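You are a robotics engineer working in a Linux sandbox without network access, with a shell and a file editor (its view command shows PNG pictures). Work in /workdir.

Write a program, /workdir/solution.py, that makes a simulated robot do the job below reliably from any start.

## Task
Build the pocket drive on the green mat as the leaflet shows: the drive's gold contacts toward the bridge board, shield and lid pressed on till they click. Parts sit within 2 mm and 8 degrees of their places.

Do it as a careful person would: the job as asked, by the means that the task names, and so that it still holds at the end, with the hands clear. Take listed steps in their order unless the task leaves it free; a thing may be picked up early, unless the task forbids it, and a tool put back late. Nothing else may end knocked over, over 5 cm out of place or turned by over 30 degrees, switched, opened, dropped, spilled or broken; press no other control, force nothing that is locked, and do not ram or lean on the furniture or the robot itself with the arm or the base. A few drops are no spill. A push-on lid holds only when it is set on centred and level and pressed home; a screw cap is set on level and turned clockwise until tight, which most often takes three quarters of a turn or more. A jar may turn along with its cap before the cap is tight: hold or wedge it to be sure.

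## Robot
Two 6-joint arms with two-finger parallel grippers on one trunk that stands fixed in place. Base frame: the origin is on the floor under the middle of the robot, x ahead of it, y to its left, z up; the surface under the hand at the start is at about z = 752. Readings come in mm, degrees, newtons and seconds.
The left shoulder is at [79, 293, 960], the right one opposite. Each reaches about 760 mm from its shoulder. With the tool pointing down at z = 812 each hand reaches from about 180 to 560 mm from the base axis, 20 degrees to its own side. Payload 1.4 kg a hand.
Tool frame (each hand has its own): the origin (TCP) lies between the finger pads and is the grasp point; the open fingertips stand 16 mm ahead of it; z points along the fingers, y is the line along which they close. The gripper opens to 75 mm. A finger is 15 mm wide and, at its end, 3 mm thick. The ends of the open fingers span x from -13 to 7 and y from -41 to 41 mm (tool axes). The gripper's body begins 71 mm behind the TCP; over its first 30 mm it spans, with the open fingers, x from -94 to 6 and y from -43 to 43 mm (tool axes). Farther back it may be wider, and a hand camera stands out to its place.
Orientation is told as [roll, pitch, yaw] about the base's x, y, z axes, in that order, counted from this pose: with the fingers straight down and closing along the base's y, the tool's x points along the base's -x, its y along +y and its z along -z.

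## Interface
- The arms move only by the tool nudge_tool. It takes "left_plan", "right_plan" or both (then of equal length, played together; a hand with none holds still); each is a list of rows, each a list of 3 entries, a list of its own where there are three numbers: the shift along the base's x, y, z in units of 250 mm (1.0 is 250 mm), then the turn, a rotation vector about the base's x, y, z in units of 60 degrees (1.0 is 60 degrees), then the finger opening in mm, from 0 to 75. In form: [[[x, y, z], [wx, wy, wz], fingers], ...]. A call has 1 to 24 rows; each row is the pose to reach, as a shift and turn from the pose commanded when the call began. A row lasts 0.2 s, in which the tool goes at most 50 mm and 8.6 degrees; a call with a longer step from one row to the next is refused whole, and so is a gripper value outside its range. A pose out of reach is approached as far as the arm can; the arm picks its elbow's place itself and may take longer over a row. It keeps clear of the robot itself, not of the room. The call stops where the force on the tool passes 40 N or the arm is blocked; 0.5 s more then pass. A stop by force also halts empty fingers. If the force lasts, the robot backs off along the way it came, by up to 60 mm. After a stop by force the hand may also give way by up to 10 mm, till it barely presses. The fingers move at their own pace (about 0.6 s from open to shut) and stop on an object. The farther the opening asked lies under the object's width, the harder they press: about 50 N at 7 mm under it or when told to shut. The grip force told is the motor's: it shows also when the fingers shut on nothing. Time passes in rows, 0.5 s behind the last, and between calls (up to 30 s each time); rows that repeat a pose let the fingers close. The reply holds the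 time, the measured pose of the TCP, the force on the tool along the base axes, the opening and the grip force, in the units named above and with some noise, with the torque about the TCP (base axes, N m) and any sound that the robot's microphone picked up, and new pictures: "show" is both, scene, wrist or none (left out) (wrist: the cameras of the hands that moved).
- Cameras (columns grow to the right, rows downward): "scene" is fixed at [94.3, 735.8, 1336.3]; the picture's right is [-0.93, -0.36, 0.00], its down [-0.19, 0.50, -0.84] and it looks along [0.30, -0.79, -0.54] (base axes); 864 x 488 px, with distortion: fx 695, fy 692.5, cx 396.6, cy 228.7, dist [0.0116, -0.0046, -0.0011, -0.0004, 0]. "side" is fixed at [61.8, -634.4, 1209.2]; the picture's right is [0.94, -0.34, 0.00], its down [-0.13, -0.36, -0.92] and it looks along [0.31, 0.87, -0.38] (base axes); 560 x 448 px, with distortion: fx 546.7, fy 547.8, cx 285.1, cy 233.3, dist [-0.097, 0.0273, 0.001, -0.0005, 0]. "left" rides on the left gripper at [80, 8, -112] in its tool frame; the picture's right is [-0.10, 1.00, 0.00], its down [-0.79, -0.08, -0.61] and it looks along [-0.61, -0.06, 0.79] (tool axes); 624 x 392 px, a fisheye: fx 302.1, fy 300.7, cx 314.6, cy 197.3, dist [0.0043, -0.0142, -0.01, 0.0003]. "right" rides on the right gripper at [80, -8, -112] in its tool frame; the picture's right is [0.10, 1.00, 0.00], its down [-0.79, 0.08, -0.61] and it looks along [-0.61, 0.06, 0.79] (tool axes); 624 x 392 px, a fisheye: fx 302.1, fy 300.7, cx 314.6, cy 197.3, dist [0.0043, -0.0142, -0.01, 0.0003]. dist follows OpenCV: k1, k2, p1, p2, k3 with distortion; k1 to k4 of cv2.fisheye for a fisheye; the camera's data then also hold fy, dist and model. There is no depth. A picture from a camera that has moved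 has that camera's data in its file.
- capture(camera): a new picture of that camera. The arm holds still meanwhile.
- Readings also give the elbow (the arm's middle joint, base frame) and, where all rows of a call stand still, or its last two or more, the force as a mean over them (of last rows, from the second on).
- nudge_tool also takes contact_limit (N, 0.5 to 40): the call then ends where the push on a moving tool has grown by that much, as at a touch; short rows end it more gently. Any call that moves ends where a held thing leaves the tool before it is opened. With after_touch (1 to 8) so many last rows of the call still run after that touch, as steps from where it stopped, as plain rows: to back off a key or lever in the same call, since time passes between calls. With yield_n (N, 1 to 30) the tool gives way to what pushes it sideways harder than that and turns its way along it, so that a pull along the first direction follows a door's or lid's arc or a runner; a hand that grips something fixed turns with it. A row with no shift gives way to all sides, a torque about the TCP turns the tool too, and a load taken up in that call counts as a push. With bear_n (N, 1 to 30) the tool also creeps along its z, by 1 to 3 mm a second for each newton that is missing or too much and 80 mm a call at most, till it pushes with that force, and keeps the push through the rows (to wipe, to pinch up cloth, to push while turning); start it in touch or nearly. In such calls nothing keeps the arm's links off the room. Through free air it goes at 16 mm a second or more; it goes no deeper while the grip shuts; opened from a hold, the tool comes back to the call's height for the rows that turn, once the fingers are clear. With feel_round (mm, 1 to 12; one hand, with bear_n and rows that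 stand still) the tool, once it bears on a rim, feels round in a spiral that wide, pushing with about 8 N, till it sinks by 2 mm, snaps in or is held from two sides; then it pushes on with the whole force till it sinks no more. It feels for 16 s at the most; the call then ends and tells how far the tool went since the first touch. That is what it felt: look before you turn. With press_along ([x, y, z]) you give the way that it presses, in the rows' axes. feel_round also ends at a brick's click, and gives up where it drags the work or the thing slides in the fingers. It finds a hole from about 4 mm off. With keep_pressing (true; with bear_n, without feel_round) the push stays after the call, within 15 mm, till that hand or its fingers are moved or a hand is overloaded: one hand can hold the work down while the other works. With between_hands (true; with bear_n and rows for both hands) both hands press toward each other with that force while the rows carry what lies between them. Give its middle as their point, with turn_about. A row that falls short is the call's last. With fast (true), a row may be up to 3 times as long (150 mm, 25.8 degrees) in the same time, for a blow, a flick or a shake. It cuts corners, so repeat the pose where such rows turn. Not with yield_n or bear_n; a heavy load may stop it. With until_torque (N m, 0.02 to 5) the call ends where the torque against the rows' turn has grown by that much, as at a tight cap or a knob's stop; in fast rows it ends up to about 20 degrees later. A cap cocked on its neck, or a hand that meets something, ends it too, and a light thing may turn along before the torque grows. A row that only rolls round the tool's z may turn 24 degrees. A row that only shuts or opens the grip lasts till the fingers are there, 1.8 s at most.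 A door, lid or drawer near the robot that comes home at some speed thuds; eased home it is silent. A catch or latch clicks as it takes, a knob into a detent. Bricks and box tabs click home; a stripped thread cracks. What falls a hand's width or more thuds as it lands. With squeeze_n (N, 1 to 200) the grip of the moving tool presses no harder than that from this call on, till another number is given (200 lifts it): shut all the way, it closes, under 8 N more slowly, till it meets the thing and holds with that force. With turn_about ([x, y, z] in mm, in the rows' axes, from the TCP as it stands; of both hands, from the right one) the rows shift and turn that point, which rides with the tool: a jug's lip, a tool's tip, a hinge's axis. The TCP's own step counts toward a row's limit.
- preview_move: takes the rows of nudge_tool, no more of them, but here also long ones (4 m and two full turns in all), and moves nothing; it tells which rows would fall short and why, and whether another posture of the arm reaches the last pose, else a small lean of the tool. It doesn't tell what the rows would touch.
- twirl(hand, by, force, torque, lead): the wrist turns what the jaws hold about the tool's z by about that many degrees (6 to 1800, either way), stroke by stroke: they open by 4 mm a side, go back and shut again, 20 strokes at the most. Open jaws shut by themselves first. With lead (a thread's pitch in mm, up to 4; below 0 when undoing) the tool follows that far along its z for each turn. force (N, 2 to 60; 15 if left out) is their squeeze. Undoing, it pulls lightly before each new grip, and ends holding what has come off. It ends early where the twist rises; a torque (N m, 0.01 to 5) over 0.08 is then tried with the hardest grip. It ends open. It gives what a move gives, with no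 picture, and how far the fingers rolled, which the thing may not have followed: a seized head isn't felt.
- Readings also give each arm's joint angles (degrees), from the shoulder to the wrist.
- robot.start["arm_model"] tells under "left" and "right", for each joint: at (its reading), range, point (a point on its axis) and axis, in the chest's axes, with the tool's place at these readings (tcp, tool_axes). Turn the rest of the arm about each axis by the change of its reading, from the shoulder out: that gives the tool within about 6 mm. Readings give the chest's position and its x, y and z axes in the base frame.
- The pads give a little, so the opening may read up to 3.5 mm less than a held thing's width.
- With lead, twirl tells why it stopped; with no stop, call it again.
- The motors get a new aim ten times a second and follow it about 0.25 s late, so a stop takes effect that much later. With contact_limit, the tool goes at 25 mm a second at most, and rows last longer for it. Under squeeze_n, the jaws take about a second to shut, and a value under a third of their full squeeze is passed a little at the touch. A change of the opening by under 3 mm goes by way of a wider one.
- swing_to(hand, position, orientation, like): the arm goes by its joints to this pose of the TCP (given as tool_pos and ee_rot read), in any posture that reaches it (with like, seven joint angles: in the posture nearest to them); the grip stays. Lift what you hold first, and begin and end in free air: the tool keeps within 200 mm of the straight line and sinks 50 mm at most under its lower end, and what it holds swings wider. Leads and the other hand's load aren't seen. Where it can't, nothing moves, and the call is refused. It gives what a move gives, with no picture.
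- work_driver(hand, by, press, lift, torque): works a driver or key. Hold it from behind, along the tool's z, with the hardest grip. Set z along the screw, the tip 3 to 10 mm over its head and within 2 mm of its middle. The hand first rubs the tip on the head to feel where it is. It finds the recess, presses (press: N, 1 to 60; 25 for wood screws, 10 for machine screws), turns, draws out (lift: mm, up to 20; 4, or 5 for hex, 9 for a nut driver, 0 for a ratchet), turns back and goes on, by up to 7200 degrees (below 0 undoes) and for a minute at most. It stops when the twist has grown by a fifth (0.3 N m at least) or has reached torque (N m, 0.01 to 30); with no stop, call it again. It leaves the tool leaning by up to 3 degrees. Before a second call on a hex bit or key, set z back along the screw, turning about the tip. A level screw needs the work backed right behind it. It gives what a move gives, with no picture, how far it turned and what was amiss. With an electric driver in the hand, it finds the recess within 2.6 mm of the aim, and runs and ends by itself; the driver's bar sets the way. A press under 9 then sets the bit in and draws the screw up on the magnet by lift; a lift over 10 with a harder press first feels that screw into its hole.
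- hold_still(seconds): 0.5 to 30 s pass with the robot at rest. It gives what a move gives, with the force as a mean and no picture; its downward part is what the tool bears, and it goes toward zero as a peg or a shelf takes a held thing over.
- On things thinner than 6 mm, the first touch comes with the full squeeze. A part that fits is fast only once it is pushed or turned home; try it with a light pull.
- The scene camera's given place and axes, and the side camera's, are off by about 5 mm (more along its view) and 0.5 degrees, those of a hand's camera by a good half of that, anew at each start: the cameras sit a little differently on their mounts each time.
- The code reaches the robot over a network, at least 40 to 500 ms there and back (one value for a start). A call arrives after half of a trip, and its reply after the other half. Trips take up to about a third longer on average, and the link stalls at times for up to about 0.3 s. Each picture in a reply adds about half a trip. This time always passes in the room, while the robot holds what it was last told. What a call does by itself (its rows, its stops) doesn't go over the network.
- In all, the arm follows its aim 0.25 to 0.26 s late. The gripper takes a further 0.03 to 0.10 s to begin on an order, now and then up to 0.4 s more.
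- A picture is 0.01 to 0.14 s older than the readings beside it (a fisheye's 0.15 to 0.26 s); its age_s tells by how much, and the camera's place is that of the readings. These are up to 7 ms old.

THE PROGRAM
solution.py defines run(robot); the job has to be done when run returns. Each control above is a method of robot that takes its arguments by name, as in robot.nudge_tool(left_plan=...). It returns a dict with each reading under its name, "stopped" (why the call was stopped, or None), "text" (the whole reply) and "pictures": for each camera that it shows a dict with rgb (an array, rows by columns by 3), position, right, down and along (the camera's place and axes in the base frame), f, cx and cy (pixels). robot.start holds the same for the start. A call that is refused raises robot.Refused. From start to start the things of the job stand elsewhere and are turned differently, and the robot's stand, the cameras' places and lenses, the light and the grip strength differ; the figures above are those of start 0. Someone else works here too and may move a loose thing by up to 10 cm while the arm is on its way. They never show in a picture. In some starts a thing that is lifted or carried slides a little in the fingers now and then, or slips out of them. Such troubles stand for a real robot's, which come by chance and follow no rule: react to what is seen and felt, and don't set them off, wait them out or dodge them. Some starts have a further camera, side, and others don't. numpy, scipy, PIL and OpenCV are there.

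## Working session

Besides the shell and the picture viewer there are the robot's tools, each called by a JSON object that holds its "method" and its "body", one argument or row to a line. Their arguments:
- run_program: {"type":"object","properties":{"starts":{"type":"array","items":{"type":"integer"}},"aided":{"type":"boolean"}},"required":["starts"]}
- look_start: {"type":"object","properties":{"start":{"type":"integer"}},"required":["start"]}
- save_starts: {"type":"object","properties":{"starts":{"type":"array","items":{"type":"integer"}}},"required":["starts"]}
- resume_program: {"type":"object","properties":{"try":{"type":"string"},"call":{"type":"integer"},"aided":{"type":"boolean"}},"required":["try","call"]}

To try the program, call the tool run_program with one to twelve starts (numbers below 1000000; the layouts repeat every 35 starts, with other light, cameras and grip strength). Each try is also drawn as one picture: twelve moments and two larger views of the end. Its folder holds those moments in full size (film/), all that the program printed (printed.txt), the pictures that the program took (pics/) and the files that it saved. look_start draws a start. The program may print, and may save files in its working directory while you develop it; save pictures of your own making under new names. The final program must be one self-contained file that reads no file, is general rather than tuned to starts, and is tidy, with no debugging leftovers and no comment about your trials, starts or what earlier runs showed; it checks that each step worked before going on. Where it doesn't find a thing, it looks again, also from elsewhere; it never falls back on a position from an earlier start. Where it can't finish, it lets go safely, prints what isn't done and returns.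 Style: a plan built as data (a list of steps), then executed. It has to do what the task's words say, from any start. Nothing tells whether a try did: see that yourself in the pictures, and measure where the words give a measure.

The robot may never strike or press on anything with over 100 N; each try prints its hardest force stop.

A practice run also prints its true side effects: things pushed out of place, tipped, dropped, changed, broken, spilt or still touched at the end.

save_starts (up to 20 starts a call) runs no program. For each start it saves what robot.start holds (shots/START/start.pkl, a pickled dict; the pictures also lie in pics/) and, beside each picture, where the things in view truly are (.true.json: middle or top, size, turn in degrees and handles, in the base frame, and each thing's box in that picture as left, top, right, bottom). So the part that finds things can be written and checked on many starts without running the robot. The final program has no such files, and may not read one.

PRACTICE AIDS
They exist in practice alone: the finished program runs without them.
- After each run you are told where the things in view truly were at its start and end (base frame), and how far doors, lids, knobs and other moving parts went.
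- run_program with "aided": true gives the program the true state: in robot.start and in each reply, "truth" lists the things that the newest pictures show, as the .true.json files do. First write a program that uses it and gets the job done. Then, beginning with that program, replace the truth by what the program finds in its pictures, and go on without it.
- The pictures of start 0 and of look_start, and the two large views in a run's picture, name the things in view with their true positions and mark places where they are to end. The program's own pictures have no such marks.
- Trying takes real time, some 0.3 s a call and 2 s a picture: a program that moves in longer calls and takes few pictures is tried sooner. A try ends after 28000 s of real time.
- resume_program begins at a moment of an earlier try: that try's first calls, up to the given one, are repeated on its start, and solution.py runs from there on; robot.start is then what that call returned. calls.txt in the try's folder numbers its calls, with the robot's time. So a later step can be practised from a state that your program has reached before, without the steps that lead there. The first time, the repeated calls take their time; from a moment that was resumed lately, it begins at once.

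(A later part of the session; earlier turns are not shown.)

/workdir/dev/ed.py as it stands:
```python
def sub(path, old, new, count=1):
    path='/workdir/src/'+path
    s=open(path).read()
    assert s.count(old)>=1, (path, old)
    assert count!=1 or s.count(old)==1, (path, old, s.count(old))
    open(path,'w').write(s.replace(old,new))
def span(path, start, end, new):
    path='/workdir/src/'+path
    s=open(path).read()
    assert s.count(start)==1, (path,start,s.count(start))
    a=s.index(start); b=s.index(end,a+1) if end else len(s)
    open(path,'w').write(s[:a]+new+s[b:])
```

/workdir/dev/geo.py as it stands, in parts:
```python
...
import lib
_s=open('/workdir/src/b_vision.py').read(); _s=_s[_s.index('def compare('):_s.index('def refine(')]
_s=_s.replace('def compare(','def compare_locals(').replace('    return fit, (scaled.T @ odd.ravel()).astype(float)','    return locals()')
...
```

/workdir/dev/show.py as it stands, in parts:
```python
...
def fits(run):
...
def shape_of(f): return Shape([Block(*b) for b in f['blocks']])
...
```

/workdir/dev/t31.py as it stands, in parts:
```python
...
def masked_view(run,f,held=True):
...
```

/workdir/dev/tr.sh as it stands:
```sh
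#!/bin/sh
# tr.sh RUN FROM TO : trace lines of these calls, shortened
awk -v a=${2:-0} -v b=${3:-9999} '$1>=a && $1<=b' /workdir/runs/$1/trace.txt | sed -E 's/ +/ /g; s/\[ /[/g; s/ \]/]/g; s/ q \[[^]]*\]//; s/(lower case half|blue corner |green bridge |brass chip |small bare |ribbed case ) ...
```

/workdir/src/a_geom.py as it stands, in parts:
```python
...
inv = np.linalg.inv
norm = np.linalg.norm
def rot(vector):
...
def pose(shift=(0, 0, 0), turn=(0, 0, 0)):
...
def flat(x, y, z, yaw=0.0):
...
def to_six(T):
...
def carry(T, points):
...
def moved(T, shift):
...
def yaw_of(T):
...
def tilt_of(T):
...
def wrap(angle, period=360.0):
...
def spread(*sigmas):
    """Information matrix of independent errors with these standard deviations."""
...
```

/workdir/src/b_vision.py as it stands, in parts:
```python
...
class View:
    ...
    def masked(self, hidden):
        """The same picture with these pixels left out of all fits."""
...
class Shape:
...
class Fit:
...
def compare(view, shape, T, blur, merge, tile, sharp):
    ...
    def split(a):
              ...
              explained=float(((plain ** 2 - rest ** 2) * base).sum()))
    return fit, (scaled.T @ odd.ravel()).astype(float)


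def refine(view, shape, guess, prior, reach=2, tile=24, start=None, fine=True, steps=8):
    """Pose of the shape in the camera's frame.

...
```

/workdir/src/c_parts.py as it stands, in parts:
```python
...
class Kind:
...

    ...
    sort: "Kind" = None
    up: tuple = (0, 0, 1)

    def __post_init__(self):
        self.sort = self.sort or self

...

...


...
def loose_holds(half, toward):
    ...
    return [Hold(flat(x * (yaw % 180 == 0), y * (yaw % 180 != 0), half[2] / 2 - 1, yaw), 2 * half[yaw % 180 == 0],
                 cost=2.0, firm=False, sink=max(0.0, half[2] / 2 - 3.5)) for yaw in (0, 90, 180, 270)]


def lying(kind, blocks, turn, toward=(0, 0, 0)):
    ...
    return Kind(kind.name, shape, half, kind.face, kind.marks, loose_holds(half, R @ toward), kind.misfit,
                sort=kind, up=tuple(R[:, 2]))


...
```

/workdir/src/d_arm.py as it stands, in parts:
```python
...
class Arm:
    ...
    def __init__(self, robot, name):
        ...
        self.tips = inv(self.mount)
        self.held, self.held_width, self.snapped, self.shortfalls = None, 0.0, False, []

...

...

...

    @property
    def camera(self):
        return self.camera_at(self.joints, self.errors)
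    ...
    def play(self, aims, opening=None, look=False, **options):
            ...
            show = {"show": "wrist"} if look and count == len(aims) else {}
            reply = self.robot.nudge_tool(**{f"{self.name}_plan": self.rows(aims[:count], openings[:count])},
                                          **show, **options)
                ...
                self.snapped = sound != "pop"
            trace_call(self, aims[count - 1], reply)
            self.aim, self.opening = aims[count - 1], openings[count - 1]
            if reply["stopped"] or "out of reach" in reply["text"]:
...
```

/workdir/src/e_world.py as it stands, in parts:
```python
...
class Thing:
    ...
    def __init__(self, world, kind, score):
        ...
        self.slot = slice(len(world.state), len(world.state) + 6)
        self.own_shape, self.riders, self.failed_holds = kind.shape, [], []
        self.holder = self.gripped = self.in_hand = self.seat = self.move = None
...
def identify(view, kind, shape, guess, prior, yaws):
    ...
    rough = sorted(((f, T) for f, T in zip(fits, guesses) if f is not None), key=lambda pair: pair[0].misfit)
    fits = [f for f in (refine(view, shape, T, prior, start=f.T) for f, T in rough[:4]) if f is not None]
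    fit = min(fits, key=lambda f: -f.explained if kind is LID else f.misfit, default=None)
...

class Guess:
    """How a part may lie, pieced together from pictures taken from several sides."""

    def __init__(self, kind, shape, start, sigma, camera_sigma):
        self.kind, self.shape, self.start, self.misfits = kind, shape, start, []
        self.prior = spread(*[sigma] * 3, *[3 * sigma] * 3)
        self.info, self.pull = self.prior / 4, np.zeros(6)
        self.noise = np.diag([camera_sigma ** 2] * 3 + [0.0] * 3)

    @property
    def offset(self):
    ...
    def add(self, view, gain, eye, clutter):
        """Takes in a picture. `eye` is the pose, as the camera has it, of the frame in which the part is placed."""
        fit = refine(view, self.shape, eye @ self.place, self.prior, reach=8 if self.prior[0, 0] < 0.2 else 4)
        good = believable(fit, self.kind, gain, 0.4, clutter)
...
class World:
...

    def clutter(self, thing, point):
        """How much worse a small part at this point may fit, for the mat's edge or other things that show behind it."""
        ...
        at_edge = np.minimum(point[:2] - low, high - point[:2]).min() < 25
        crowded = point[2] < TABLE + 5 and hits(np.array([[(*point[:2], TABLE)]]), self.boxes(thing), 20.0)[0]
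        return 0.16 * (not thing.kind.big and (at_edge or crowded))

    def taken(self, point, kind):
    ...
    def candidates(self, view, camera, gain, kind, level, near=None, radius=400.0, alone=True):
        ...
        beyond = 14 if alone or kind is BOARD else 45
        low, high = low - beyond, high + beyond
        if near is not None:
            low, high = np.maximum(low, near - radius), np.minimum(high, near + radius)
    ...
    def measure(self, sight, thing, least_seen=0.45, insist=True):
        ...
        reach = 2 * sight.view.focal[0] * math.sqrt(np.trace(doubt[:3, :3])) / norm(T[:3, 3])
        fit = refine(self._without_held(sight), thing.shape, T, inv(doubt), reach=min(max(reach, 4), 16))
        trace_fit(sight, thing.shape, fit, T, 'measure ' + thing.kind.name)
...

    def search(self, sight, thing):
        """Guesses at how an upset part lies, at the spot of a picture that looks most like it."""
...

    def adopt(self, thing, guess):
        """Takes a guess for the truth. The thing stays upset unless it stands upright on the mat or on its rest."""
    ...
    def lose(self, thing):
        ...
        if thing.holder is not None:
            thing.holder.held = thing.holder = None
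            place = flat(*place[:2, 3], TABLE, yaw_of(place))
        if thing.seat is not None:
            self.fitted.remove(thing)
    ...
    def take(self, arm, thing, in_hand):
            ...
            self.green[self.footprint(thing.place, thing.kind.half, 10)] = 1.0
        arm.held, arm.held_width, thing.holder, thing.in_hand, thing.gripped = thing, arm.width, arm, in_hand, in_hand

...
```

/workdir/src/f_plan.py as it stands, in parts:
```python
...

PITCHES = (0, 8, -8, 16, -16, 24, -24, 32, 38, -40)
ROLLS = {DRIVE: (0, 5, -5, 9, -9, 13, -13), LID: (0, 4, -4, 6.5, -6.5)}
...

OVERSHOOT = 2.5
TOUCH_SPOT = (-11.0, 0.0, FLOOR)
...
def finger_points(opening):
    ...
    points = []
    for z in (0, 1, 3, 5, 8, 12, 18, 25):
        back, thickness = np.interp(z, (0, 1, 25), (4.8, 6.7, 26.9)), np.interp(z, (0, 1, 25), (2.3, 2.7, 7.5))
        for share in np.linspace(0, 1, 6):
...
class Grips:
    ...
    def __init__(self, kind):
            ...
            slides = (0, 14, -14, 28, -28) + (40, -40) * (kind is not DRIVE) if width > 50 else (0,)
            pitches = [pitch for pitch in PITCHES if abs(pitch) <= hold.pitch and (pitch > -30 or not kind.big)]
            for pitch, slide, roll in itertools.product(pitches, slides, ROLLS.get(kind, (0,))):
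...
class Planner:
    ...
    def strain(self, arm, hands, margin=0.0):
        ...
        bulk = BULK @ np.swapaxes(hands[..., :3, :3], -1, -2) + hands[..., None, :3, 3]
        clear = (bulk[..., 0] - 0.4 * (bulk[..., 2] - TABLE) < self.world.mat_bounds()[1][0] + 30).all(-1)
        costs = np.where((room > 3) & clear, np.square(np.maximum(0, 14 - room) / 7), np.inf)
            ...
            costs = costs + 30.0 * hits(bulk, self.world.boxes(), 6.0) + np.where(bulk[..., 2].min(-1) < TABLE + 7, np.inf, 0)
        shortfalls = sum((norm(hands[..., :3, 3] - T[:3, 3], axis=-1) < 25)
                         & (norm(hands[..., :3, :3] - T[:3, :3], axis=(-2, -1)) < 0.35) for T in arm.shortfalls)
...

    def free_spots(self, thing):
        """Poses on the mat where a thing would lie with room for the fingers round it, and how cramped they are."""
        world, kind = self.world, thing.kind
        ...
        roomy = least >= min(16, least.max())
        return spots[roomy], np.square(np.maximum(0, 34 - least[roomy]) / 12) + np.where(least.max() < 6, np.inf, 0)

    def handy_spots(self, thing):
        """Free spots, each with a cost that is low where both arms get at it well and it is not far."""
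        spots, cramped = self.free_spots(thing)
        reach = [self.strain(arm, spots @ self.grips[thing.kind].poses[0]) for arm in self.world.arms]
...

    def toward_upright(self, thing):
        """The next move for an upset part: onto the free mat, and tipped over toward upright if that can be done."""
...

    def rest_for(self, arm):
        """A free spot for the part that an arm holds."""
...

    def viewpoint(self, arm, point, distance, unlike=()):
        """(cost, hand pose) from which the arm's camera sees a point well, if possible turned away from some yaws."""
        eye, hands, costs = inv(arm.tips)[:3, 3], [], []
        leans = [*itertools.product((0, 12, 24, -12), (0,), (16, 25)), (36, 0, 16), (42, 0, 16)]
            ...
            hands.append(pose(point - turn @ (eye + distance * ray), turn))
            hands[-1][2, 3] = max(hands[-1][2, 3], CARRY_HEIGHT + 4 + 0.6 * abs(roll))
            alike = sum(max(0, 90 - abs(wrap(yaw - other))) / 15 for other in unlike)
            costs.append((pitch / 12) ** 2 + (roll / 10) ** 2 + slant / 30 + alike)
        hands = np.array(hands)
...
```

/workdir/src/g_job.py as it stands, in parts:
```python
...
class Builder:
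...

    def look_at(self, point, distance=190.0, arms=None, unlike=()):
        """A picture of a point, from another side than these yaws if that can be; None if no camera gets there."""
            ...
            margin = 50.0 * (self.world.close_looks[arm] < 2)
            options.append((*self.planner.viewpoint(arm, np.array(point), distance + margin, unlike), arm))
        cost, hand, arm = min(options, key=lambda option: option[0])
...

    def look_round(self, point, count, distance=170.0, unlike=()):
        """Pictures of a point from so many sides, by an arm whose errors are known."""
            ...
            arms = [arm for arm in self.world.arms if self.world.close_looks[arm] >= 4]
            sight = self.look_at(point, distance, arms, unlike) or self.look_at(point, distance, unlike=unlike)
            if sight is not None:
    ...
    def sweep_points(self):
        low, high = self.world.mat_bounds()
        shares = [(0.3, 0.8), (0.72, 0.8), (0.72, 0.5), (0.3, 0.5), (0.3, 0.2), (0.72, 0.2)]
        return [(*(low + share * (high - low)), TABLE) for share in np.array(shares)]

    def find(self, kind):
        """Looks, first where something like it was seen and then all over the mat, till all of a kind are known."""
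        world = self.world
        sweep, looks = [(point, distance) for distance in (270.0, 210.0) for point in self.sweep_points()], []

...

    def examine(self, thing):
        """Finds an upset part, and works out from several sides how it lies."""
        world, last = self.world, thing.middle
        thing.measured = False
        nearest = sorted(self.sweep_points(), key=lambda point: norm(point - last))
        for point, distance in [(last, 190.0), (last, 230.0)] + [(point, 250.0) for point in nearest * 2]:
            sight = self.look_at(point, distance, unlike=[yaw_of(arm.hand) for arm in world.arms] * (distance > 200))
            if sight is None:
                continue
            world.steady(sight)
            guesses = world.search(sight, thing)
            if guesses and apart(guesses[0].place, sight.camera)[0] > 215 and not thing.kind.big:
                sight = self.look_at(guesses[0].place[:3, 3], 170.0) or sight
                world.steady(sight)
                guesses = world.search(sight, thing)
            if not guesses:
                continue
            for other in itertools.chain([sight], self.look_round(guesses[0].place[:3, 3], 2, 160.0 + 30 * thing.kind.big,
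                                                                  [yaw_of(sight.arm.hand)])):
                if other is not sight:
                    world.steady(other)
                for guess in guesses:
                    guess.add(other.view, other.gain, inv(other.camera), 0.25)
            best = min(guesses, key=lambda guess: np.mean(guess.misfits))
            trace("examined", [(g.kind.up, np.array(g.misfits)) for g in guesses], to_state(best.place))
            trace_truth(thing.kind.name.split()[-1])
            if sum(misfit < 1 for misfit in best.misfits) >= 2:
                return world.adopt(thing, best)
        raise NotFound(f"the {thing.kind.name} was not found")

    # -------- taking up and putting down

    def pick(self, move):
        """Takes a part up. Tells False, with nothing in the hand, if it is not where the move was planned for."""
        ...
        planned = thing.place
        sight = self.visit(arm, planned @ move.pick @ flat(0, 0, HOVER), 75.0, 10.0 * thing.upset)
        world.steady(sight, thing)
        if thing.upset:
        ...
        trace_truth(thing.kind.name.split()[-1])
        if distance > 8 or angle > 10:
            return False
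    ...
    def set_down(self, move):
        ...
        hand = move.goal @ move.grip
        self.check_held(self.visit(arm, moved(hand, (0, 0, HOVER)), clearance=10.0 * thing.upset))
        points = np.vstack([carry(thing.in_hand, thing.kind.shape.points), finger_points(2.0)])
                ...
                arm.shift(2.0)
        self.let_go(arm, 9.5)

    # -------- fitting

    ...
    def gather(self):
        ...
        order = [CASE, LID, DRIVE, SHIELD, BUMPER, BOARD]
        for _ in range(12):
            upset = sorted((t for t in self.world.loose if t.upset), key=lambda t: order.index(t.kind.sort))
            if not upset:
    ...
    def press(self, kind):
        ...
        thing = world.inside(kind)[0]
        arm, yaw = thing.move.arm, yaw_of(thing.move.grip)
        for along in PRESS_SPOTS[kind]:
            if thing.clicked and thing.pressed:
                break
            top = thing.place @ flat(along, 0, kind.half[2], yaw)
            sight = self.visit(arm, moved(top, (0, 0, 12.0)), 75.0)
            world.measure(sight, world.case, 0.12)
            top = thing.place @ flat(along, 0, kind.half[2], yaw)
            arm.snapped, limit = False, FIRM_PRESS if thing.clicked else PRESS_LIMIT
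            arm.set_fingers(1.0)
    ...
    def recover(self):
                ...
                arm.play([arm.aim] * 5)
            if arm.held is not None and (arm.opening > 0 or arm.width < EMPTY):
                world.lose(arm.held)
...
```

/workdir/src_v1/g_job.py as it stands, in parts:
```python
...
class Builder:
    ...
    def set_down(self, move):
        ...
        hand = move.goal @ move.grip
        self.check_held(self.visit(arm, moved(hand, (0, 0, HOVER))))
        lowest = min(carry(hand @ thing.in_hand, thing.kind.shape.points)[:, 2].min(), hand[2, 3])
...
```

```bash
cd /workdir/dev && python - <<'EOF'
from ed import *
sub('b_vision.py','''    return fit



def refine_twice''','''    return fit


def refine_twice''')
sub('e_world.py','''    fits = [f for f in (refine(view, shape, T, prior, start=f.T) for f, T in rough[:4]) if f is not None]''','''    fits = [f for f in (refine_twice(view, shape, T, prior, 2, f.T) for f, T in rough[:4]) if f is not None]''')
sub('e_world.py','''        fit = refine(self._without_held(sight), thing.shape, T, inv(doubt), reach=min(max(reach, 4), 16))''','''        fit = refine_twice(self._without_held(sight), thing.shape, T, inv(doubt), min(max(reach, 4), 16))''')
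EOF
cat > t70.py <<'EOF'
from t31 import *
import re
n=0;t0=time.time()
for run in ('022_start25','022_start16','022_start12','021_start8'):
    for f in fits(run):
        if f['tag'] in('measure drive',) and f['T'] is not None:
            off=to_six(inv(f['guess'])@f['T']); n+=1
            if abs(off[2])>2.5:
                v=masked_view(run,f); sh=shape_of(f)
                g=refine_twice(v,sh,f['guess'],spread(3,3,3,1,1,1.5),8)
                print(run,f['call'],off.round(1),round(f['misfit'],2),'->',g and to_six(inv(f['guess'])@g.T).round(1),g and round(g.misfit,2))
print(n,time.time()-t0)
EOF
python t70.py 2>&1 | tail -32
```

```text
022_start25 11 [10.7  5.5 10.8  6.3  0.8  1.5] 0.25 -> [-0.2  5.4  8.4  3.3  0.6  1.3] 0.5
022_start25 17 [ 0.3 -1.  -2.9 -0.1  0.1 -0.2] 0.24 -> [ 0.3 -1.  -3.  -0.   0.  -0.2] 0.24
022_start25 181 [-4.2  4.   8.7  0.3  0.5  0.2] 0.23 -> [ 0.8  4.9  0.8 -0.2 -0.1 -0.1] 0.18
022_start25 195 [-1.  16.8 11.6  2.5 -0.3 -0. ] 0.33 -> [-0.9 16.7 11.6  2.3 -0.4 -0. ] 0.33
022_start25 214 [-2.  20.6  9.3  2.7  3.8 -0.4] 0.4 -> [ 0.2 23.4  8.4  1.7  8.3 -0.5] 0.29
022_start25 225 [-2.2 10.9 14.3  6.6 10.7 -0.8] 0.38 -> [ 1.4 13.5  8.1  5.8  7.3 -0.7] 0.31
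022_start25 233 [ 1.1  2.1 -7.2 -1.2 -2.3 -0.1] 0.24 -> [ 1.1  2.1 -7.2 -1.1 -2.3 -0.1] 0.24
022_start25 248 [ 1.3 23.8  4.9  2.4  5.4 -0.1] 0.32 -> [-0.6 24.3  9.4  2.3  8.3 -0.3] 0.3
022_start16 10 [ 13.3   9.8 -12.6  -0.7  -1.4   0.4] 0.23 -> [ 8.8  1.8 -3.1  0.4  0.4  1. ] 0.29
022_start16 11 [-7.5 10.7 -8.8 -0.  -1.6 -0.4] 0.27 -> [-7.5 10.8 -8.8  0.3 -1.4 -0.4] 0.27
022_start16 55 [-1.   1.  -4.1  0.7 -0.7 -0.3] 0.21 -> [-1.1  1.1 -4.2  0.9 -0.6 -0.3] 0.21
39 7.796267986297607
```

```bash
cd /workdir && V='view|update' W=210 dev/tr.sh 022_start12 50 60; V='view|update|found|=====' W=170 dev/tr.sh 022_start12 160 196 | head -70
```

```text
50 . l 167.70 [389.8 -73.6 765.2 -60.4] miss [0.2 0.7 2.1] F [-0.9 1.5 0.4] w 13.40 26.40 PIC 
50 truth half 423,-46 y-150 t0 z0 | board in 43.0,0.6 y0 t0 z4 | shield in 42.1,6.9 y0 t1 z10
50 hover [-0.21 1.16 4.21 0.05 0.38 -0.49]
51 . l 170.70 [389.1 -74.3 758.8 -59.9] miss [-0.5 0.3 4.] F [1.8 -0.8 6.2] w 13.40 26.60 PIC heard: snap
51 truth half 423,-46 y-150 t0 z0 | board in 43.0,0.6 y0 t1 z4 | shield in 43.1,8.6 y1 t1 z6
51 landed chip shield [-0.57 0.08 -0.13 -0.02 -0.14 -0.35] pressing 1.52
52 . l 172.80 [389.5 -74.4 759.2 -59.5] miss [-0.5 0.3 1.5] F [-1.2 1.8 1.1] w 19.10 2.20 
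53 . l 173.80 [388.8 -74.5 772.6 -59.6] miss [-1.3 0.5 -3.] F [0.3 0.5 -0.8] w 18.60 0.10 
53 ===== press the shield till it clicks
54 . l 176.40 [377.2 -60.2 771.6 -59.6] miss [-1. 1.2 -0.] F [-2.1 0.6 0.1] w 75.10 0.10 PIC 
55 . l 180.70 [373.5 -59.9 768.6 -59.3] miss [-1.8 1.6 -1.7] F [0. -0.9 -1.6] w 0.20 34.10 
56 . l 182.30 [381.8 -60.2 772. -59.] miss [2.7 2.7 14.2] F [-0.6 0.9 0.8] w 0.20 34.10 left hand out of reach, approached as far as the arm can: row 5 (row 5: joint 4 at its end (1 is at the shoulder); short b
56 TROUBLE the left arm fell short of its aim
57 . l 184.20 [382.7 -59.6 773.5 -58.9] miss [0.8 0.6 1.] F [-0.4 0.1 0.5] w 5.90 0.10 
58 . l 185.20 [381.2 -59.2 782.8 -58.9] miss [-0.6 1.2 -8.2] F [-0.2 0.9 1.8] w 5.90 0.10 left hand out of reach, approached as far as the arm can: row 2 (row 2: the arm can't take that pose from this posture; 
58 ===== find the parts
58 found case True False [422.21 -46.38 752.01 0. 0. -149.5]
58 found lid True False [622.83 -63.63 752. -0. -0. -129.31]
58 found drive True False [535.31 212.92 766.03 -0.01 0. -79.79]
58 found bumper True False [390.34 313.88 752. -0. -0. 162.91]
58 found bumper True False [339.47 288.57 752. -0. -0. 67.82]
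58 found bumper True False [339.45 171.64 752. -0. 0. -42.91]
58 found bumper True False [625.51 46.06 752. -0. -0. -5.33]
58 ===== stand up parts that fell or sit askew
58 ===== bring the case within reach
58 ===== bridge board onto its pins
58 ===== check the bridge board
59 . l 190.40 [396.3 -61.6 797.3 -135.3] miss [0.7 2.1 2.1] F [-1.2 0.4 0.8] w 75.10 0.20 PIC 
59 checked bridge board [0.74 0.11 0.02 1.3 -4.29 1.07] 1.29 False
60 . l 196.90 [422.2 -22.4 798. 38.9] miss [-2.1 1.8 -1.6] F [1.6 -2.4 -0.2] w 75.10 0.00 
160 . l 452.90 [536.6 208. 789.7 100.1] miss [-1.6 1.9 -1.1] F [0. -0.6 0.4] w 65.90 0.00 
161 . l 454.70 [536.5 211.1 770. 100.1] miss [-1.1 1. -0.3] F [0. 0.9 0.4] w 65.90 0.00 
162 . l 456.90 [536.5 212.2 770.5 100.4] miss [-1.1 1.7 0.1] F [1.4 -0.1 -0.4] w 65.90 0.00 
163 . l 458.40 [536.3 213. 770.2 100.6] miss [-1.2 2.5 -0.2] F [3.7 0.6 3.8] w 52.90 27.30 
163 gripped [0.91 -0.28 0.51 0.04 0.36 0.18] 52.90 53.70
164 . l 459.60 [535.2 212.3 779.7 100.5] miss [-2.4 1.9 -4.5] F [0.4 0.1 -2.7] w 52.90 27.40 PIC 
164 held drive [-0.02 0.09 0.58 -0.16 0.28 -0.09] 0.42 0.91
165 . l 462.80 [494.5 63.6 782.5 61.1] miss [58.1 102.3 5.1] F [6. -2.7 -1.] w 21.90 0.00 PIC stopped in row 10 (left hand): the held thing left the tool; the commanded p
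165 TROUBLE the left arm stopped: stopped in row 10 (left hand): the held thing left the tool; the commanded pose is now the measured one
166 . l 464.40 [497.3 64.4 785.6 61.4] miss [2.8 0.8 3.] F [-2.8 2. 0.1] w 0.70 0.10 
167 . l 465.40 [496.1 65.4 788.4 61.4] miss [1.5 1.9 -0.6] F [4.1 -2.1 -0.3] w 0.70 0.20 
168 . l 471.40 [382.9 80.3 796.9 -94.5] miss [1.2 2.3 1.2] F [-1.4 0.8 -0.3] w 0.70 0.10 
169 . l 474.00 [376.2 64.4 781.4 -119.6] miss [2.2 2.4 3.9] F [0.3 0.3 0.9] w 0.70 0.00 PIC 
169 held drive [0.04 0.16 -0.66 -0.11 1.63 -1.53] 0.82 0.86
170 . l 477.80 [373.8 61.4 754. -119.9] miss [2. 1.8 3.7] F [0.3 0.1 0.] w 0.70 0.10 
171 . l 478.60 [373.4 61.1 752.4 -120.] miss [1.5 1.5 4.1] F [0.2 0.2 4.4] w 0.70 0.40 
172 . l 479.40 [373.5 61.4 752. -119.9] miss [1.6 1.8 5.7] F [-1. 0.9 8.2] w 0.70 0.70 
173 . l 480.90 [376.1 59.4 752.8 -120.1] miss [4.3 -0.2 4.2] F [0.2 0.8 3.5] w 9.70 0.00 
174 . l 481.90 [373.7 61.1 766.9 -120.2] miss [1.9 1.8 0.4] F [-1.4 -0.1 -0.5] w 9.70 0.00 
175 . l 484.60 [362.8 36.4 811.7 -104.9] miss [1.6 1.5 3.3] F [-1.1 1. -0.4] w 75.10 0.10 PIC 
175 search drive (0 0 1) [590. -142. 752.] (0.75 1.00 False)
175 search drive (0 0 1) [448.23 -29.16 754.3] (0.65 0.58 True)
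175 search drive (0 0 1) [620. -151. 752.] (0.64 1.00 False)
176 . l 493.50 [385.8 74.7 854.7 70.3] miss [1.9 2.2 0.7] F [0.1 -0.2 -1.7] w 75.10 0.10 
177 . l 495.20 [386.6 72.4 850.6 74.9] miss [1.9 2. 3.3] F [0.4 -0.2 1.1] w 75.10 0.10 PIC 
177 search drive (0 0 1) [720. -7. 752.] (0.40 0.88 False)
177 search drive (0 0 1) [723. 23. 752.] (0.43 1.00 False)
177 search drive (0 0 1) [723. 53. 752.] (0.44 1.00 False)
178 . l 502.20 [422.8 99.1 872.6 -104.3] miss [1.7 1.8 2.] F [-2.7 2.3 -0.3] w 75.10 0.00 
179 . l 503.60 [419.4 95.3 865.3 -104.9] miss [0.9 2.2 2.8] F [0. 0.9 1.3] w 75.10 0.10 PIC 
179 search drive (0 0 1) [423.23 -46.84 754.3] (0.65 0.77 False)
179 search drive (0 0 1) [432.14 -20.11 754.3] (0.68 0.93 False)
179 search drive (0 0 1) [633. -154. 752.] (0.80 0.77 False)
180 . l 510.30 [303.5 383.7 952.2 1.5] miss [2.7 0.6 1.2] F [0.1 0.3 0.2] w 75.10 0.00 
181 . r 514.70 [422.4 -37.4 864. 90.2] miss [0. 0.5 -1.7] F [2. 3. 1.] w 75.00 0.00 PIC 
181 search drive (0 0 1) [426.03 -43.74 754.33] (0.69 1.00 False)
181 search drive (0 0 1) [446.81 -22.96 754.33] (0.72 1.00 False)
181 search drive (0 0 1) [455.72 -49.68 754.33] (0.69 1.00 False)
182 . r 522.70 [300.7 -381.3 947.3 -3.9] miss [1.9 -0.8 -1.5] F [1.8 0. -0.1] w 75.00 0.10 
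183 . l 526.80 [423.3 242.6 865.8 -90.1] miss [2.1 1.6 3.] F [-0.7 0.6 0.9] w 75.10 0.00 PIC 
183 search drive (0 0 1) [729. 26. 752.] (0.40 0.92 False)
183 search drive (0 0 1) [729. 56. 752.] (0.44 0.99 False)
183 search drive (0 0 1) [729. 86. 752.] (0.41 1.00 False)
184 . l 534.50 [555.9 99.2 860.1 87.8] miss [-0.7 1.4 2.] F [-3.4 2. 0.3] w 75.10 0.10 
185 . l 536.30 [556.8 93.7 852. 89.6] miss [-0.4 1.2 1.9] F [2. -0.8 0.2] w 75.10 0.10 PIC 
185 search drive (0 0 1) [704. 332. 752.] (0.79 0.44 True)
185 search drive (0 0 1) [725. 44. 752.] (0.32 0.87 False)
185 search drive (0 0 1) [725. 74. 752.] (0.43 1.00 False)
186 . l 545.10 [544.9 26.6 855.5 -83.2] miss [1.8 1.8 3.6] F [1.3 -1.2 0.3] w 75.10 0.00 
187 . l 547.70 [557.9 -15.2 849.2 -119.9] miss [0.8 1.8 4.1] F [0. -0.3 0.8] w 75.10 0.10 PIC 
187 search drive (0 0 1) [590. -145. 752.] (0.65 0.93 False)
187 search drive (0 0 1) [512. -169. 752.] (0.63 0.86 False)
187 search drive (0 0 1) [728. -154. 752.] (0.81 1.00 False)
188 . l 557.70 [557.7 185.7 858.2 46.8] miss [1.8 2.1 -1.1] F [1.1 0.4 0.2] w 75.10 0.00 
189 . l 561.50 [588.7 284.8 861.3 119.8] miss [1. 3.1 2.8] F [-0.3 0.6 0.6] w 75.10 0.20 PIC 
189 search drive (0 0 1) [716. 356. 752.] (0.47 0.79 False)
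189 search drive (0 0 1) [528.34 168.15 756.] (0.21 0.69 True)
189 search drive (0 0 1) [686. 335. 752.] (0.63 0.88 True)
190 . l 571.70 [603.7 283.3 878.2 -50.4] miss [0.4 1.2 2.6] F [2. -0.1 0.8] w 75.10 0.00 
191 . l 574.10 [628. 274.1 874.5 -74.7] miss [2.2 1.7 3.8] F [-0.3 -0.1 1.2] w 75.10 0.10 PIC 
192 . l 579.00 [638.8 285.1 887.7 14.8] miss [0.4 2.2 1.3] F [2.2 0.3 1.3] w 75.10 0.00 PIC 
192 examined (((0 0 1) [0.7 1. 1.])) [646.07 289.46 838.99 9.91 17.64 96.63]
192 truth drive 534,167 y-94 t13 z0
193 . l 584.70 [422.5 95.5 867.8 -104.6] miss [2.9 2.6 4.2] F [-0.1 -0.5 0.6] w 75.10 0.00 PIC 
193 search drive (0 0 1) [422.26 -46.83 754.33] (0.67 0.81 False)
193 search drive (0 0 1) [437.12 -20.1 754.33] (0.63 0.80 False)
193 search drive (0 0 1) [635. -154. 752.] (0.80 0.79 False)
194 . l 592.00 [302.9 385.6 951.9 1.6] miss [2.3 2.3 0.7] F [2.6 -0.4 0.1] w 75.10 0.00 
195 . r 596.50 [423.7 -38.9 868.3 90.2] miss [1.2 -0.8 1.] F [1.1 0.3 0.9] w 75.00 0.10 PIC 
195 search drive (0 0 1) [425.05 -43.76 754.35] (0.70 1.00 False)
```

```bash
cd /workdir/dev && python - <<'EOF'
from ed import *
# ---- parts: centre of mass of lying kinds, steeper leans for them
sub('c_parts.py','''                 cost=2.0, firm=False, sink=max(0.0, half[2] / 2 - 3.5)) for yaw in (0, 90, 180, 270)]''','''                 cost=2.0, firm=False, pitch=48.0, sink=max(0.0, half[2] / 2 - 3.5)) for yaw in (0, 90, 180, 270)]''')
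sub('c_parts.py','''    up: tuple = (0, 0, 1)

''','''    up: tuple = (0, 0, 1)
    weight_at: tuple = None

''')
sub('c_parts.py','''                sort=kind, up=tuple(R[:, 2]))''','''                sort=kind, up=tuple(R[:, 2]), weight_at=np.average(boxes.mean(1), 0, np.ptp(boxes, axis=1).prod(1)))''')

# ---- arm: a drop is told by the call
sub('d_arm.py','''        self.held, self.held_width, self.snapped, self.shortfalls = None, 0.0, False, []''','''        self.held, self.held_width, self.dropped_at, self.snapped, self.shortfalls = None, 0.0, None, False, []''')
sub('d_arm.py','''            reply = self.robot.nudge_tool(''','''            before = self.hand[:3, 3]
            reply = self.robot.nudge_tool(''')
sub('d_arm.py','''            trace_call(self, aims[count - 1], reply)
''','''            if "left the tool" in (reply["stopped"] or ""):
                back = before - self.hand[:3, 3]
                self.dropped_at = self.hand[:3, 3] + back * min(0.5, 50 / (norm(back) + 1))
            trace_call(self, aims[count - 1], reply)
''')

# ---- world
sub('e_world.py','''        self.own_shape, self.riders, self.failed_holds = kind.shape, [], []''','''        self.own_shape, self.riders, self.failed_holds, self.likely_up = kind.shape, [], [], 1.0''')
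span('e_world.py','class Guess:','    @property\n    def offset','''class Guess:
    """How a part may lie, pieced together from pictures taken from several sides. A `level` one keeps height and lean."""

    def __init__(self, kind, shape, start, sigma, camera_sigma, level=False):
        self.kind, self.shape, self.start, self.misfits = kind, shape, start, []
        self.prior = spread(sigma, sigma, *([0.01] * 3 if level else [sigma, 3 * sigma, 3 * sigma]), 3 * sigma)
        self.info, self.pull = self.prior / 4, np.zeros(6)
        self.noise = np.diag([camera_sigma ** 2] * 3 + [0.0] * 3)

''')
sub('e_world.py','''        fit = refine(view, self.shape, eye @ self.place, self.prior, reach=8 if self.prior[0, 0] < 0.2 else 4)''','''        fitter = refine_twice if self.kind.big else refine
        fit = fitter(view, self.shape, eye @ self.place, self.prior, 8 if self.prior[0, 0] < 0.2 else 4)''')
sub('e_world.py','''        low, high = low - beyond, high + beyond
''','''        low, high = low - beyond, high + (14, beyond)
''')
span('e_world.py','    def search(self, sight, thing):','    def adopt(','''    def search(self, sight, thing, laxness):
        """Guesses at how an upset part lies, at the spot of a picture that looks most like it."""
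        sort, view, eye, best = thing.kind.sort, sight.view, inv(sight.camera), []
        for other in self.loose + self.fitted:
            alike = [b for b in other.kind.shape.blocks if b.name.split()[0] in LOOKALIKES.get(sort, ())]
            if alike and other.measured:
                view = view.masked(Shape(alike).cover(view, eye @ other.place, 4))
        for _, guess in self.candidates(view, sight.camera, sight.gain, sort, TABLE, alone=False)[:3]:
            ray, height = sight.camera[:3, 3] - carry(guess, (0, 0, sort.face)), TABLE
            for _ in range(2):
                height = self.level_at(guess[:3, 3] + ray * (height - TABLE) / ray[2], thing)
            guess, found = moved(guess, ray * (height - TABLE) / ray[2]), []
            level = sort in (SHIELD, BUMPER) and not self.crowded(thing, guess[:3, 3], 12.0)
            prior = spread(8, 8, *([0.01] * 3 if level else [12 if sort.big else 3, 8, 8]), 20)
            for kind in LIES[sort]:
                shape = thing.own_shape if kind is sort else kind.shape
                yaws = (0, 180) if kind.big else range(0, kind.period, 30)
                fit = identify(sight.view, kind, shape, eye @ guess, prior, yaws)
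                trace("search", kind.name, kind.up, guess[:3, 3], level, fit and (fit.misfit, fit.seen, tinted(fit, sight.gain)))
                if believable(fit, kind, sight.gain, 0.5 if kind.big else 0.7, 0.25):
                    place = sight.camera @ fit.T
                    place = flat(*place[:2, 3], TABLE, yaw_of(place)) if level else place
                    found.append((fit.misfit, Guess(kind, shape, place, 2.5, 0.6, level)))
            found.sort(key=lambda pair: pair[0])
            if found and found[0][0] < (best[0][0] if best else sort.misfit + laxness):
                best = found
            if best and best[0][0] < 0.7 * sort.misfit:
                break
        return [guess for _, guess in best]

''')
sub('e_world.py','''        crowded = point[2] < TABLE + 5 and hits(np.array([[(*point[:2], TABLE)]]), self.boxes(thing), 20.0)[0]
        return 0.16 * (not thing.kind.big and (at_edge or crowded))
''','''        return 0.16 * (not thing.kind.big and (at_edge or point[2] < TABLE + 5 and self.crowded(thing, point, 20.0)))
''')
sub('e_world.py','''    def clutter(self, thing, point):''','''    def crowded(self, thing, point, margin):
        return hits(np.array([[(*point[:2], TABLE)]]), self.boxes(thing), margin)[0]

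    def clutter(self, thing, point):''')
sub('e_world.py','''            thing.holder.held = thing.holder = None
            place = flat(*place[:2, 3], TABLE, yaw_of(place))
''','''            spot = place[:3, 3] if thing.holder.dropped_at is None else thing.holder.dropped_at
            thing.holder.held = thing.holder = None
            place = flat(*spot[:2], TABLE, yaw_of(place))
''')
sub('e_world.py','''        arm.held, arm.held_width, thing.holder, thing.in_hand, thing.gripped = thing, arm.width, arm, in_hand, in_hand''','''        arm.held, arm.held_width, arm.dropped_at = thing, arm.width, None
        thing.holder, thing.in_hand, thing.gripped = arm, in_hand, in_hand''')

# ---- planner
span('f_plan.py','PITCHES = ','OVERSHOOT = ','''PITCHES = (0, 8, -8, 16, -16, 24, -24, 32, -31, 38, 46)
ROLLS = {DRIVE: (0, 2.5, -2.5, 5, -5, 9, -9, 13, -13), LID: (0, 2, -2, 4, -4, 6.5, -6.5)}
PICK_GAPS, RELEASE_GAP = (12.0, 6.5), 5.5
DETOUR = 6.0
VIEW_HEIGHT, NEIGHBOURS = TABLE + 38.0, TABLE + 48.0
# The lower edges of the fingers' roots, the gripper's body and the camera, in the hand's frame.
BULK = np.array([(x, y, 68.0) for x in (-6, 94) for y in (-45, -15, 15, 45)] + [(66, y, 62.0) for y in (-30, 0, 30)]
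                + [(x, y, z) for x, z in ((-90, 120.0), (-108, 134.0)) for y in (-20, 20)])

''')
sub('f_plan.py','''    for z in (0, 1, 3, 5, 8, 12, 18, 25):
        back, thickness = np.interp(z, (0, 1, 25), (4.8, 6.7, 26.9)), np.interp(z, (0, 1, 25), (2.3, 2.7, 7.5))''','''    for z in (0, 1, 3, 5, 8, 12, 18, 25, 36, 48, 58):
        back, thickness = (np.interp(z, (0, 1, 25, 58), sizes) for sizes in ((4.8, 6.7, 26.9, 49), (2.3, 2.7, 7.5, 20.7)))''')
sub('f_plan.py','''pitch) <= hold.pitch and (pitch > -30 or not kind.big)]''','''pitch) <= hold.pitch]''')
span('f_plan.py','''        clear = (bulk[..., 0]''','''        shortfalls = sum(''','''        low, high = self.world.mat_bounds()
        clear = (bulk[..., 0] - 0.4 * (bulk[..., 2] - TABLE) < high[0] + 30).all(-1)
        costs = np.where((room > 3) & clear, np.square(np.maximum(0, 14 - room) / 7), np.inf)
        if bulk[..., 2].min() < NEIGHBOURS:
            beside = ((bulk[..., 2] < NEIGHBOURS) & ((bulk[..., 1] < low[1] - 15) | (bulk[..., 1] > high[1] + 15))).any(-1)
            costs = costs + 30.0 * (beside | hits(bulk, self.world.boxes(), 6.0))
            costs = costs + np.where(bulk[..., 2].min(-1) < TABLE + 7, np.inf, 0)
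''')
sub('f_plan.py','''    def free_spots(self, thing):
        """Poses on the mat where a thing would lie with room for the fingers round it, and how cramped they are."""''','''    def free_spots(self, thing, ample=34.0):
        """Poses on the mat where a thing would lie with room for the fingers round it, and how cramped they are."""''')
sub('f_plan.py','np.maximum(0, 34 - least[roomy])','np.maximum(0, ample - least[roomy])')
sub('f_plan.py','''    def handy_spots(self, thing):
        """Free spots, each with a cost that is low where both arms get at it well and it is not far."""
        spots, cramped = self.free_spots(thing)''','''    def handy_spots(self, thing, ample=34.0):
        """Free spots, a cost for how cramped and far they are, and one that is low where both arms get at them well."""
        spots, cramped = self.free_spots(thing, ample)''')
span('f_plan.py','    def toward_upright(self, thing):','    def rest_for(','''    def tips(self, kind):
        """The ways to tip a lying part past its balance, toward upright: its turn, and the cost of each grip for that."""
        grips, points = self.grips[kind], kind.shape.points
        for axis in np.array([(1, 0, 0), (-1, 0, 0), (0, 1, 0), (0, -1, 0)], float):
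            if (rot(90 * axis) @ kind.up)[2] > kind.up[2] + 0.5:
                edge = ((points[points[:, 2] < 0.1] - kind.weight_at) @ np.cross(axis, (0, 0, 1))).max()
                turn = pose(turn=np.clip(math.degrees(math.atan2(edge, kind.weight_at[2])) + 16, 62, 80) * axis)
                turn[2, 3] = -carry(turn, points)[:, 2].min()
                after = turn @ grips.poses
                fitting = (np.abs(grips.poses[:, :3, 1] @ axis) > 0.9) & (after[:, 2, 2] > 0.68)
                fitting &= (after[:, 2, :3] @ BULK.T + after[:, 2, 3:]).min(1) > 7
                yield turn, np.where(fitting, 0.0, np.inf)

    def toward_upright(self, thing):
        """The next move for an upset part: tipped over toward upright if that can be done, else onto the free mat."""
        kind, tips = thing.kind, list(self.tips(thing.kind))
        spots, costs, unhandy = self.handy_spots(thing, 60.0 if tips else 34.0)
        if tips and tilt_of(thing.place) < 22:
            move = min((self.best_move(thing, spots @ turn, costs + unhandy / 2, fitting) for turn, fitting in tips),
                       key=lambda move: move.cost)
            if move.cost < 55:
                return move
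        onward = [self.carry_costs(arm, kind, self.grips[kind].costs + fitting, spots).min(1)
                  for arm in self.world.arms for _, fitting in tips]
        onward = np.minimum(np.min(onward, 0), 80) if tips else 0.0
        return reachable(self.best_move(thing, spots, 2 * costs + unhandy + onward))

''')
span('f_plan.py','    def viewpoint(self','        eye, hands','''    def presser(self, top):
        """(arm, hand pose) for pressing down on a spot."""
        hands = np.array([top @ flat(0, 0, 0, yaw) for yaw in range(0, 360, 45)])
        options = [(cost + 1.5 * (arm is not self.world.active) + abs(wrap(yaw_of(hand) - yaw_of(arm.hand))) / 60, arm, hand)
                   for arm in self.world.arms if self.world.close_looks[arm] >= 4
                   for cost, hand in zip(self.strain(arm, hands), hands)]
        cost, arm, hand = min(options, key=lambda option: option[0])
        if not np.isfinite(cost):
            raise Trouble("the spot to press is out of reach")
        return arm, hand

    def viewpoint(self, arm, point, distance, unlike=(), lean=0.0):
        """(cost, hand pose) from which the arm's camera sees a point well, if possible turned away from some yaws."""
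''')
sub('f_plan.py','CARRY_HEIGHT + 4 + 0.6','VIEW_HEIGHT + 0.6')
sub('f_plan.py','costs.append((pitch / 12) ** 2','costs.append(((pitch - lean) / 12) ** 2')

# ---- job
sub('g_job.py','''    def look_at(self, point, distance=190.0, arms=None, unlike=()):''','''    def look_at(self, point, distance=190.0, arms=None, unlike=(), lean=0.0):''')
sub('g_job.py','distance + margin, unlike), arm))','distance + margin, unlike, lean), arm))')
sub('g_job.py','''    def look_round(self, point, count, distance=170.0, unlike=()):''','''    def look_round(self, point, count, distance=170.0, unlike=(), lean=0.0):''')
sub('g_job.py','''self.look_at(point, distance, arms, unlike) or self.look_at(point, distance, unlike=unlike)''','''self.look_at(point, distance, arms, unlike, lean) or self.look_at(point, distance, None, unlike, lean)''')
span('g_job.py','    def examine(self, thing):','    # -------- taking up','''    def examine(self, thing):
        """Finds an upset part, and works out from several sides how it lies."""
        world, last, big = self.world, thing.middle, thing.kind.big
        thing.measured = False
        nearest = sorted(self.sweep_points(), key=lambda point: norm(point - last))
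        looks = [(last, 190.0 + 40 * big, 0.1), (last, 240.0, 0.25)]
        for point, distance, laxness in looks + [(point, 250.0, lax) for lax in (0.05, 0.25) for point in nearest]:
            sight = self.look_at(point, distance, unlike=[yaw_of(arm.hand) for arm in world.arms] * (distance > 235))
            if sight is None:
                continue
            world.steady(sight)
            guesses = world.search(sight, thing, laxness)
            if guesses and apart(guesses[0].place, sight.camera)[0] > 215 + 60 * big:
                sight = self.look_at(guesses[0].place[:3, 3], 170.0 + 30 * big) or sight
                world.steady(sight)
                guesses = world.search(sight, thing, 0.25)
            if not guesses:
                continue
            others = self.look_round(guesses[0].place[:3, 3], 2, 160.0 + 30 * big, [yaw_of(sight.arm.hand)],
                                     30.0 * (thing.kind.sort is SHIELD))
            for other in itertools.chain([sight], others):
                if other is not sight:
                    world.steady(other)
                for guess in guesses:
                    guess.add(other.view, other.gain, inv(other.camera), 0.25)
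            best = min(guesses, key=lambda g: np.mean(g.misfits) * (1 + 0.1 * abs(g.kind.up[2] - thing.likely_up)))
            trace("examined", thing.kind.name, LIES[best.kind.sort].index(best.kind), sorted((LIES[g.kind.sort].index(g.kind), np.array(g.misfits)) for g in guesses), to_state(best.place))
            trace_truth(thing.kind.name.split()[-1])
            if sum(misfit < 1 for misfit in best.misfits) >= 2:
                return world.adopt(thing, best)
        raise NotFound(f"the {thing.kind.name} was not found")

''')
sub('g_job.py','''        sight = self.visit(arm, planned @ move.pick @ flat(0, 0, HOVER), 75.0, 10.0 * thing.upset)
        world.steady(sight, thing)''','''        sight = self.visit(arm, planned @ move.pick @ flat(0, 0, HOVER), 75.0)
        hover = arm.hand
        world.steady(sight, thing)''')
sub('g_job.py','''        if distance > 8 or angle > 10:''','''        if distance > 8 or angle > 10 or apart(hover, arm.hand)[0] > 5:''')
sub('g_job.py','''moved(hand, (0, 0, HOVER)), clearance=10.0 * thing.upset))''','''moved(hand, (0, 0, HOVER))))''')
sub('g_job.py','''        self.let_go(arm, 9.5)
''','''        self.let_go(arm, 9.5)
        thing.likely_up = round(move.goal[2, :3] @ thing.kind.up + 0.01)
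''')
span('g_job.py','''        arm, yaw = thing.move.arm, yaw_of(thing.move.grip)
''','''            arm.snapped, limit =''','''        for along in PRESS_SPOTS[kind]:
            if thing.clicked and thing.pressed:
                break
            arm, top = self.planner.presser(thing.place @ flat(along, 0, kind.half[2]))
            spot = inv(thing.place) @ top
            world.measure(self.visit(arm, moved(top, (0, 0, 12.0)), 75.0), world.case, 0.12)
            top = thing.place @ spot
''')
sub('g_job.py','''            if arm.held is not None and (arm.opening > 0 or arm.width < EMPTY):''','''            if arm.held is not None and (arm.opening > 0 or arm.dropped_at is not None or arm.width < max(EMPTY, arm.held_width / 8)):''')
sub('g_job.py','for _ in range(12):\n            upset','for _ in range(20):\n            upset')
EOF
cd .. && ./build.sh && cat dev/t25.py
```

```text
2488 solution.py
from t16 import *
class Fake: pass
def fake_world(s):
    T=truths(s); rb=Fake(); rb.start=st=pickle.load(open(f'/workdir/shots/{s}/start.pkl','rb'))
    w=World(rb)
    for c in ('scene','side'):
        v=View(st['pictures'][c]); g=mat_gain(v.rgb)
        if g is not None: w.map_mat(v,v.told,g,1.0)
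    for a in w.arms:
        v=View(st['pictures'][a.name]); g=mat_gain(v.rgb)
        if g is not None: w.map_mat(v.masked(Shape(finger_blocks(75,True)).cover(v,a.tips,6)),v.told,g,1.0)
    lo,hi=w.mat_bounds(); hi[1]=min(hi[1],lo[1]+500)
    w.green[:]=((w.plot.xy>lo)&(w.plot.xy<hi)).all(-1); w.bounds=None
    for t in T:
        if t['name'] in NAMES:
            k,z=NAMES[t['name']]; th=w.add(k,flat(*t['centre'][:2],ON_REST if k in ON_TRAY else TABLE,t['yaw']),2); th.measured=True
            if k is BOARD: w.fixtures=[(th.place@TRAY[0],TRAY[1])]
    return w
def desc(m):
    g=to_six(m.grip); return '%s%s(p%d,r%d,w%d,%.0f)'%(m.thing.kind.name[:2],m.arm.name[0].upper(),round(np.degrees(np.arcsin(m.grip[2,0]))),round(np.degrees(np.arcsin(m.pick[2,1]))),m.width,m.cost)+('' if m.seat is not None else '>%d,%d,%d'%(*m.goal[:2,3],yaw_of(m.goal)))
if __name__=='__main__':
  for s in map(int,sys.argv[1:]):
    w=fake_world(s); P=Planner(w); t0=time.time(); out=[]
    todo=[(k,SEATS[k]) for k in (BOARD,SHIELD)]+[(BUMPER,[p]) for p in POCKETS]+[(k,SEATS[k]) for k in (DRIVE,LID)]
    try:
        for i in range(4):
            m=P.toward_site(todo,False)
            if m is None: break
            out.append(desc(m)); w.put(w.case,m.goal,1,1); w.active=m.arm
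        t1=time.time()-t0
        left=list(POCKETS)
        for k,seats in todo:
            for i in range(4):
                m=P.toward_seat([t for t in w.loose if t.kind is k],left if k is BUMPER else seats); out.append(desc(m)); w.active=m.arm
                if m.seat is not None:
                    w.fit_in(m.thing,m.seat); left=[p for p in left if p is not m.seat]; break
                w.put(m.thing,m.goal,1,1)
            else: out.append('LOOP')
    except Trouble as e: out.append('TROUBLE '+str(e))
    print(s,' '.join(out),'%.0f/%.0fs'%(t1,time.time()-t0),flush=True)
```

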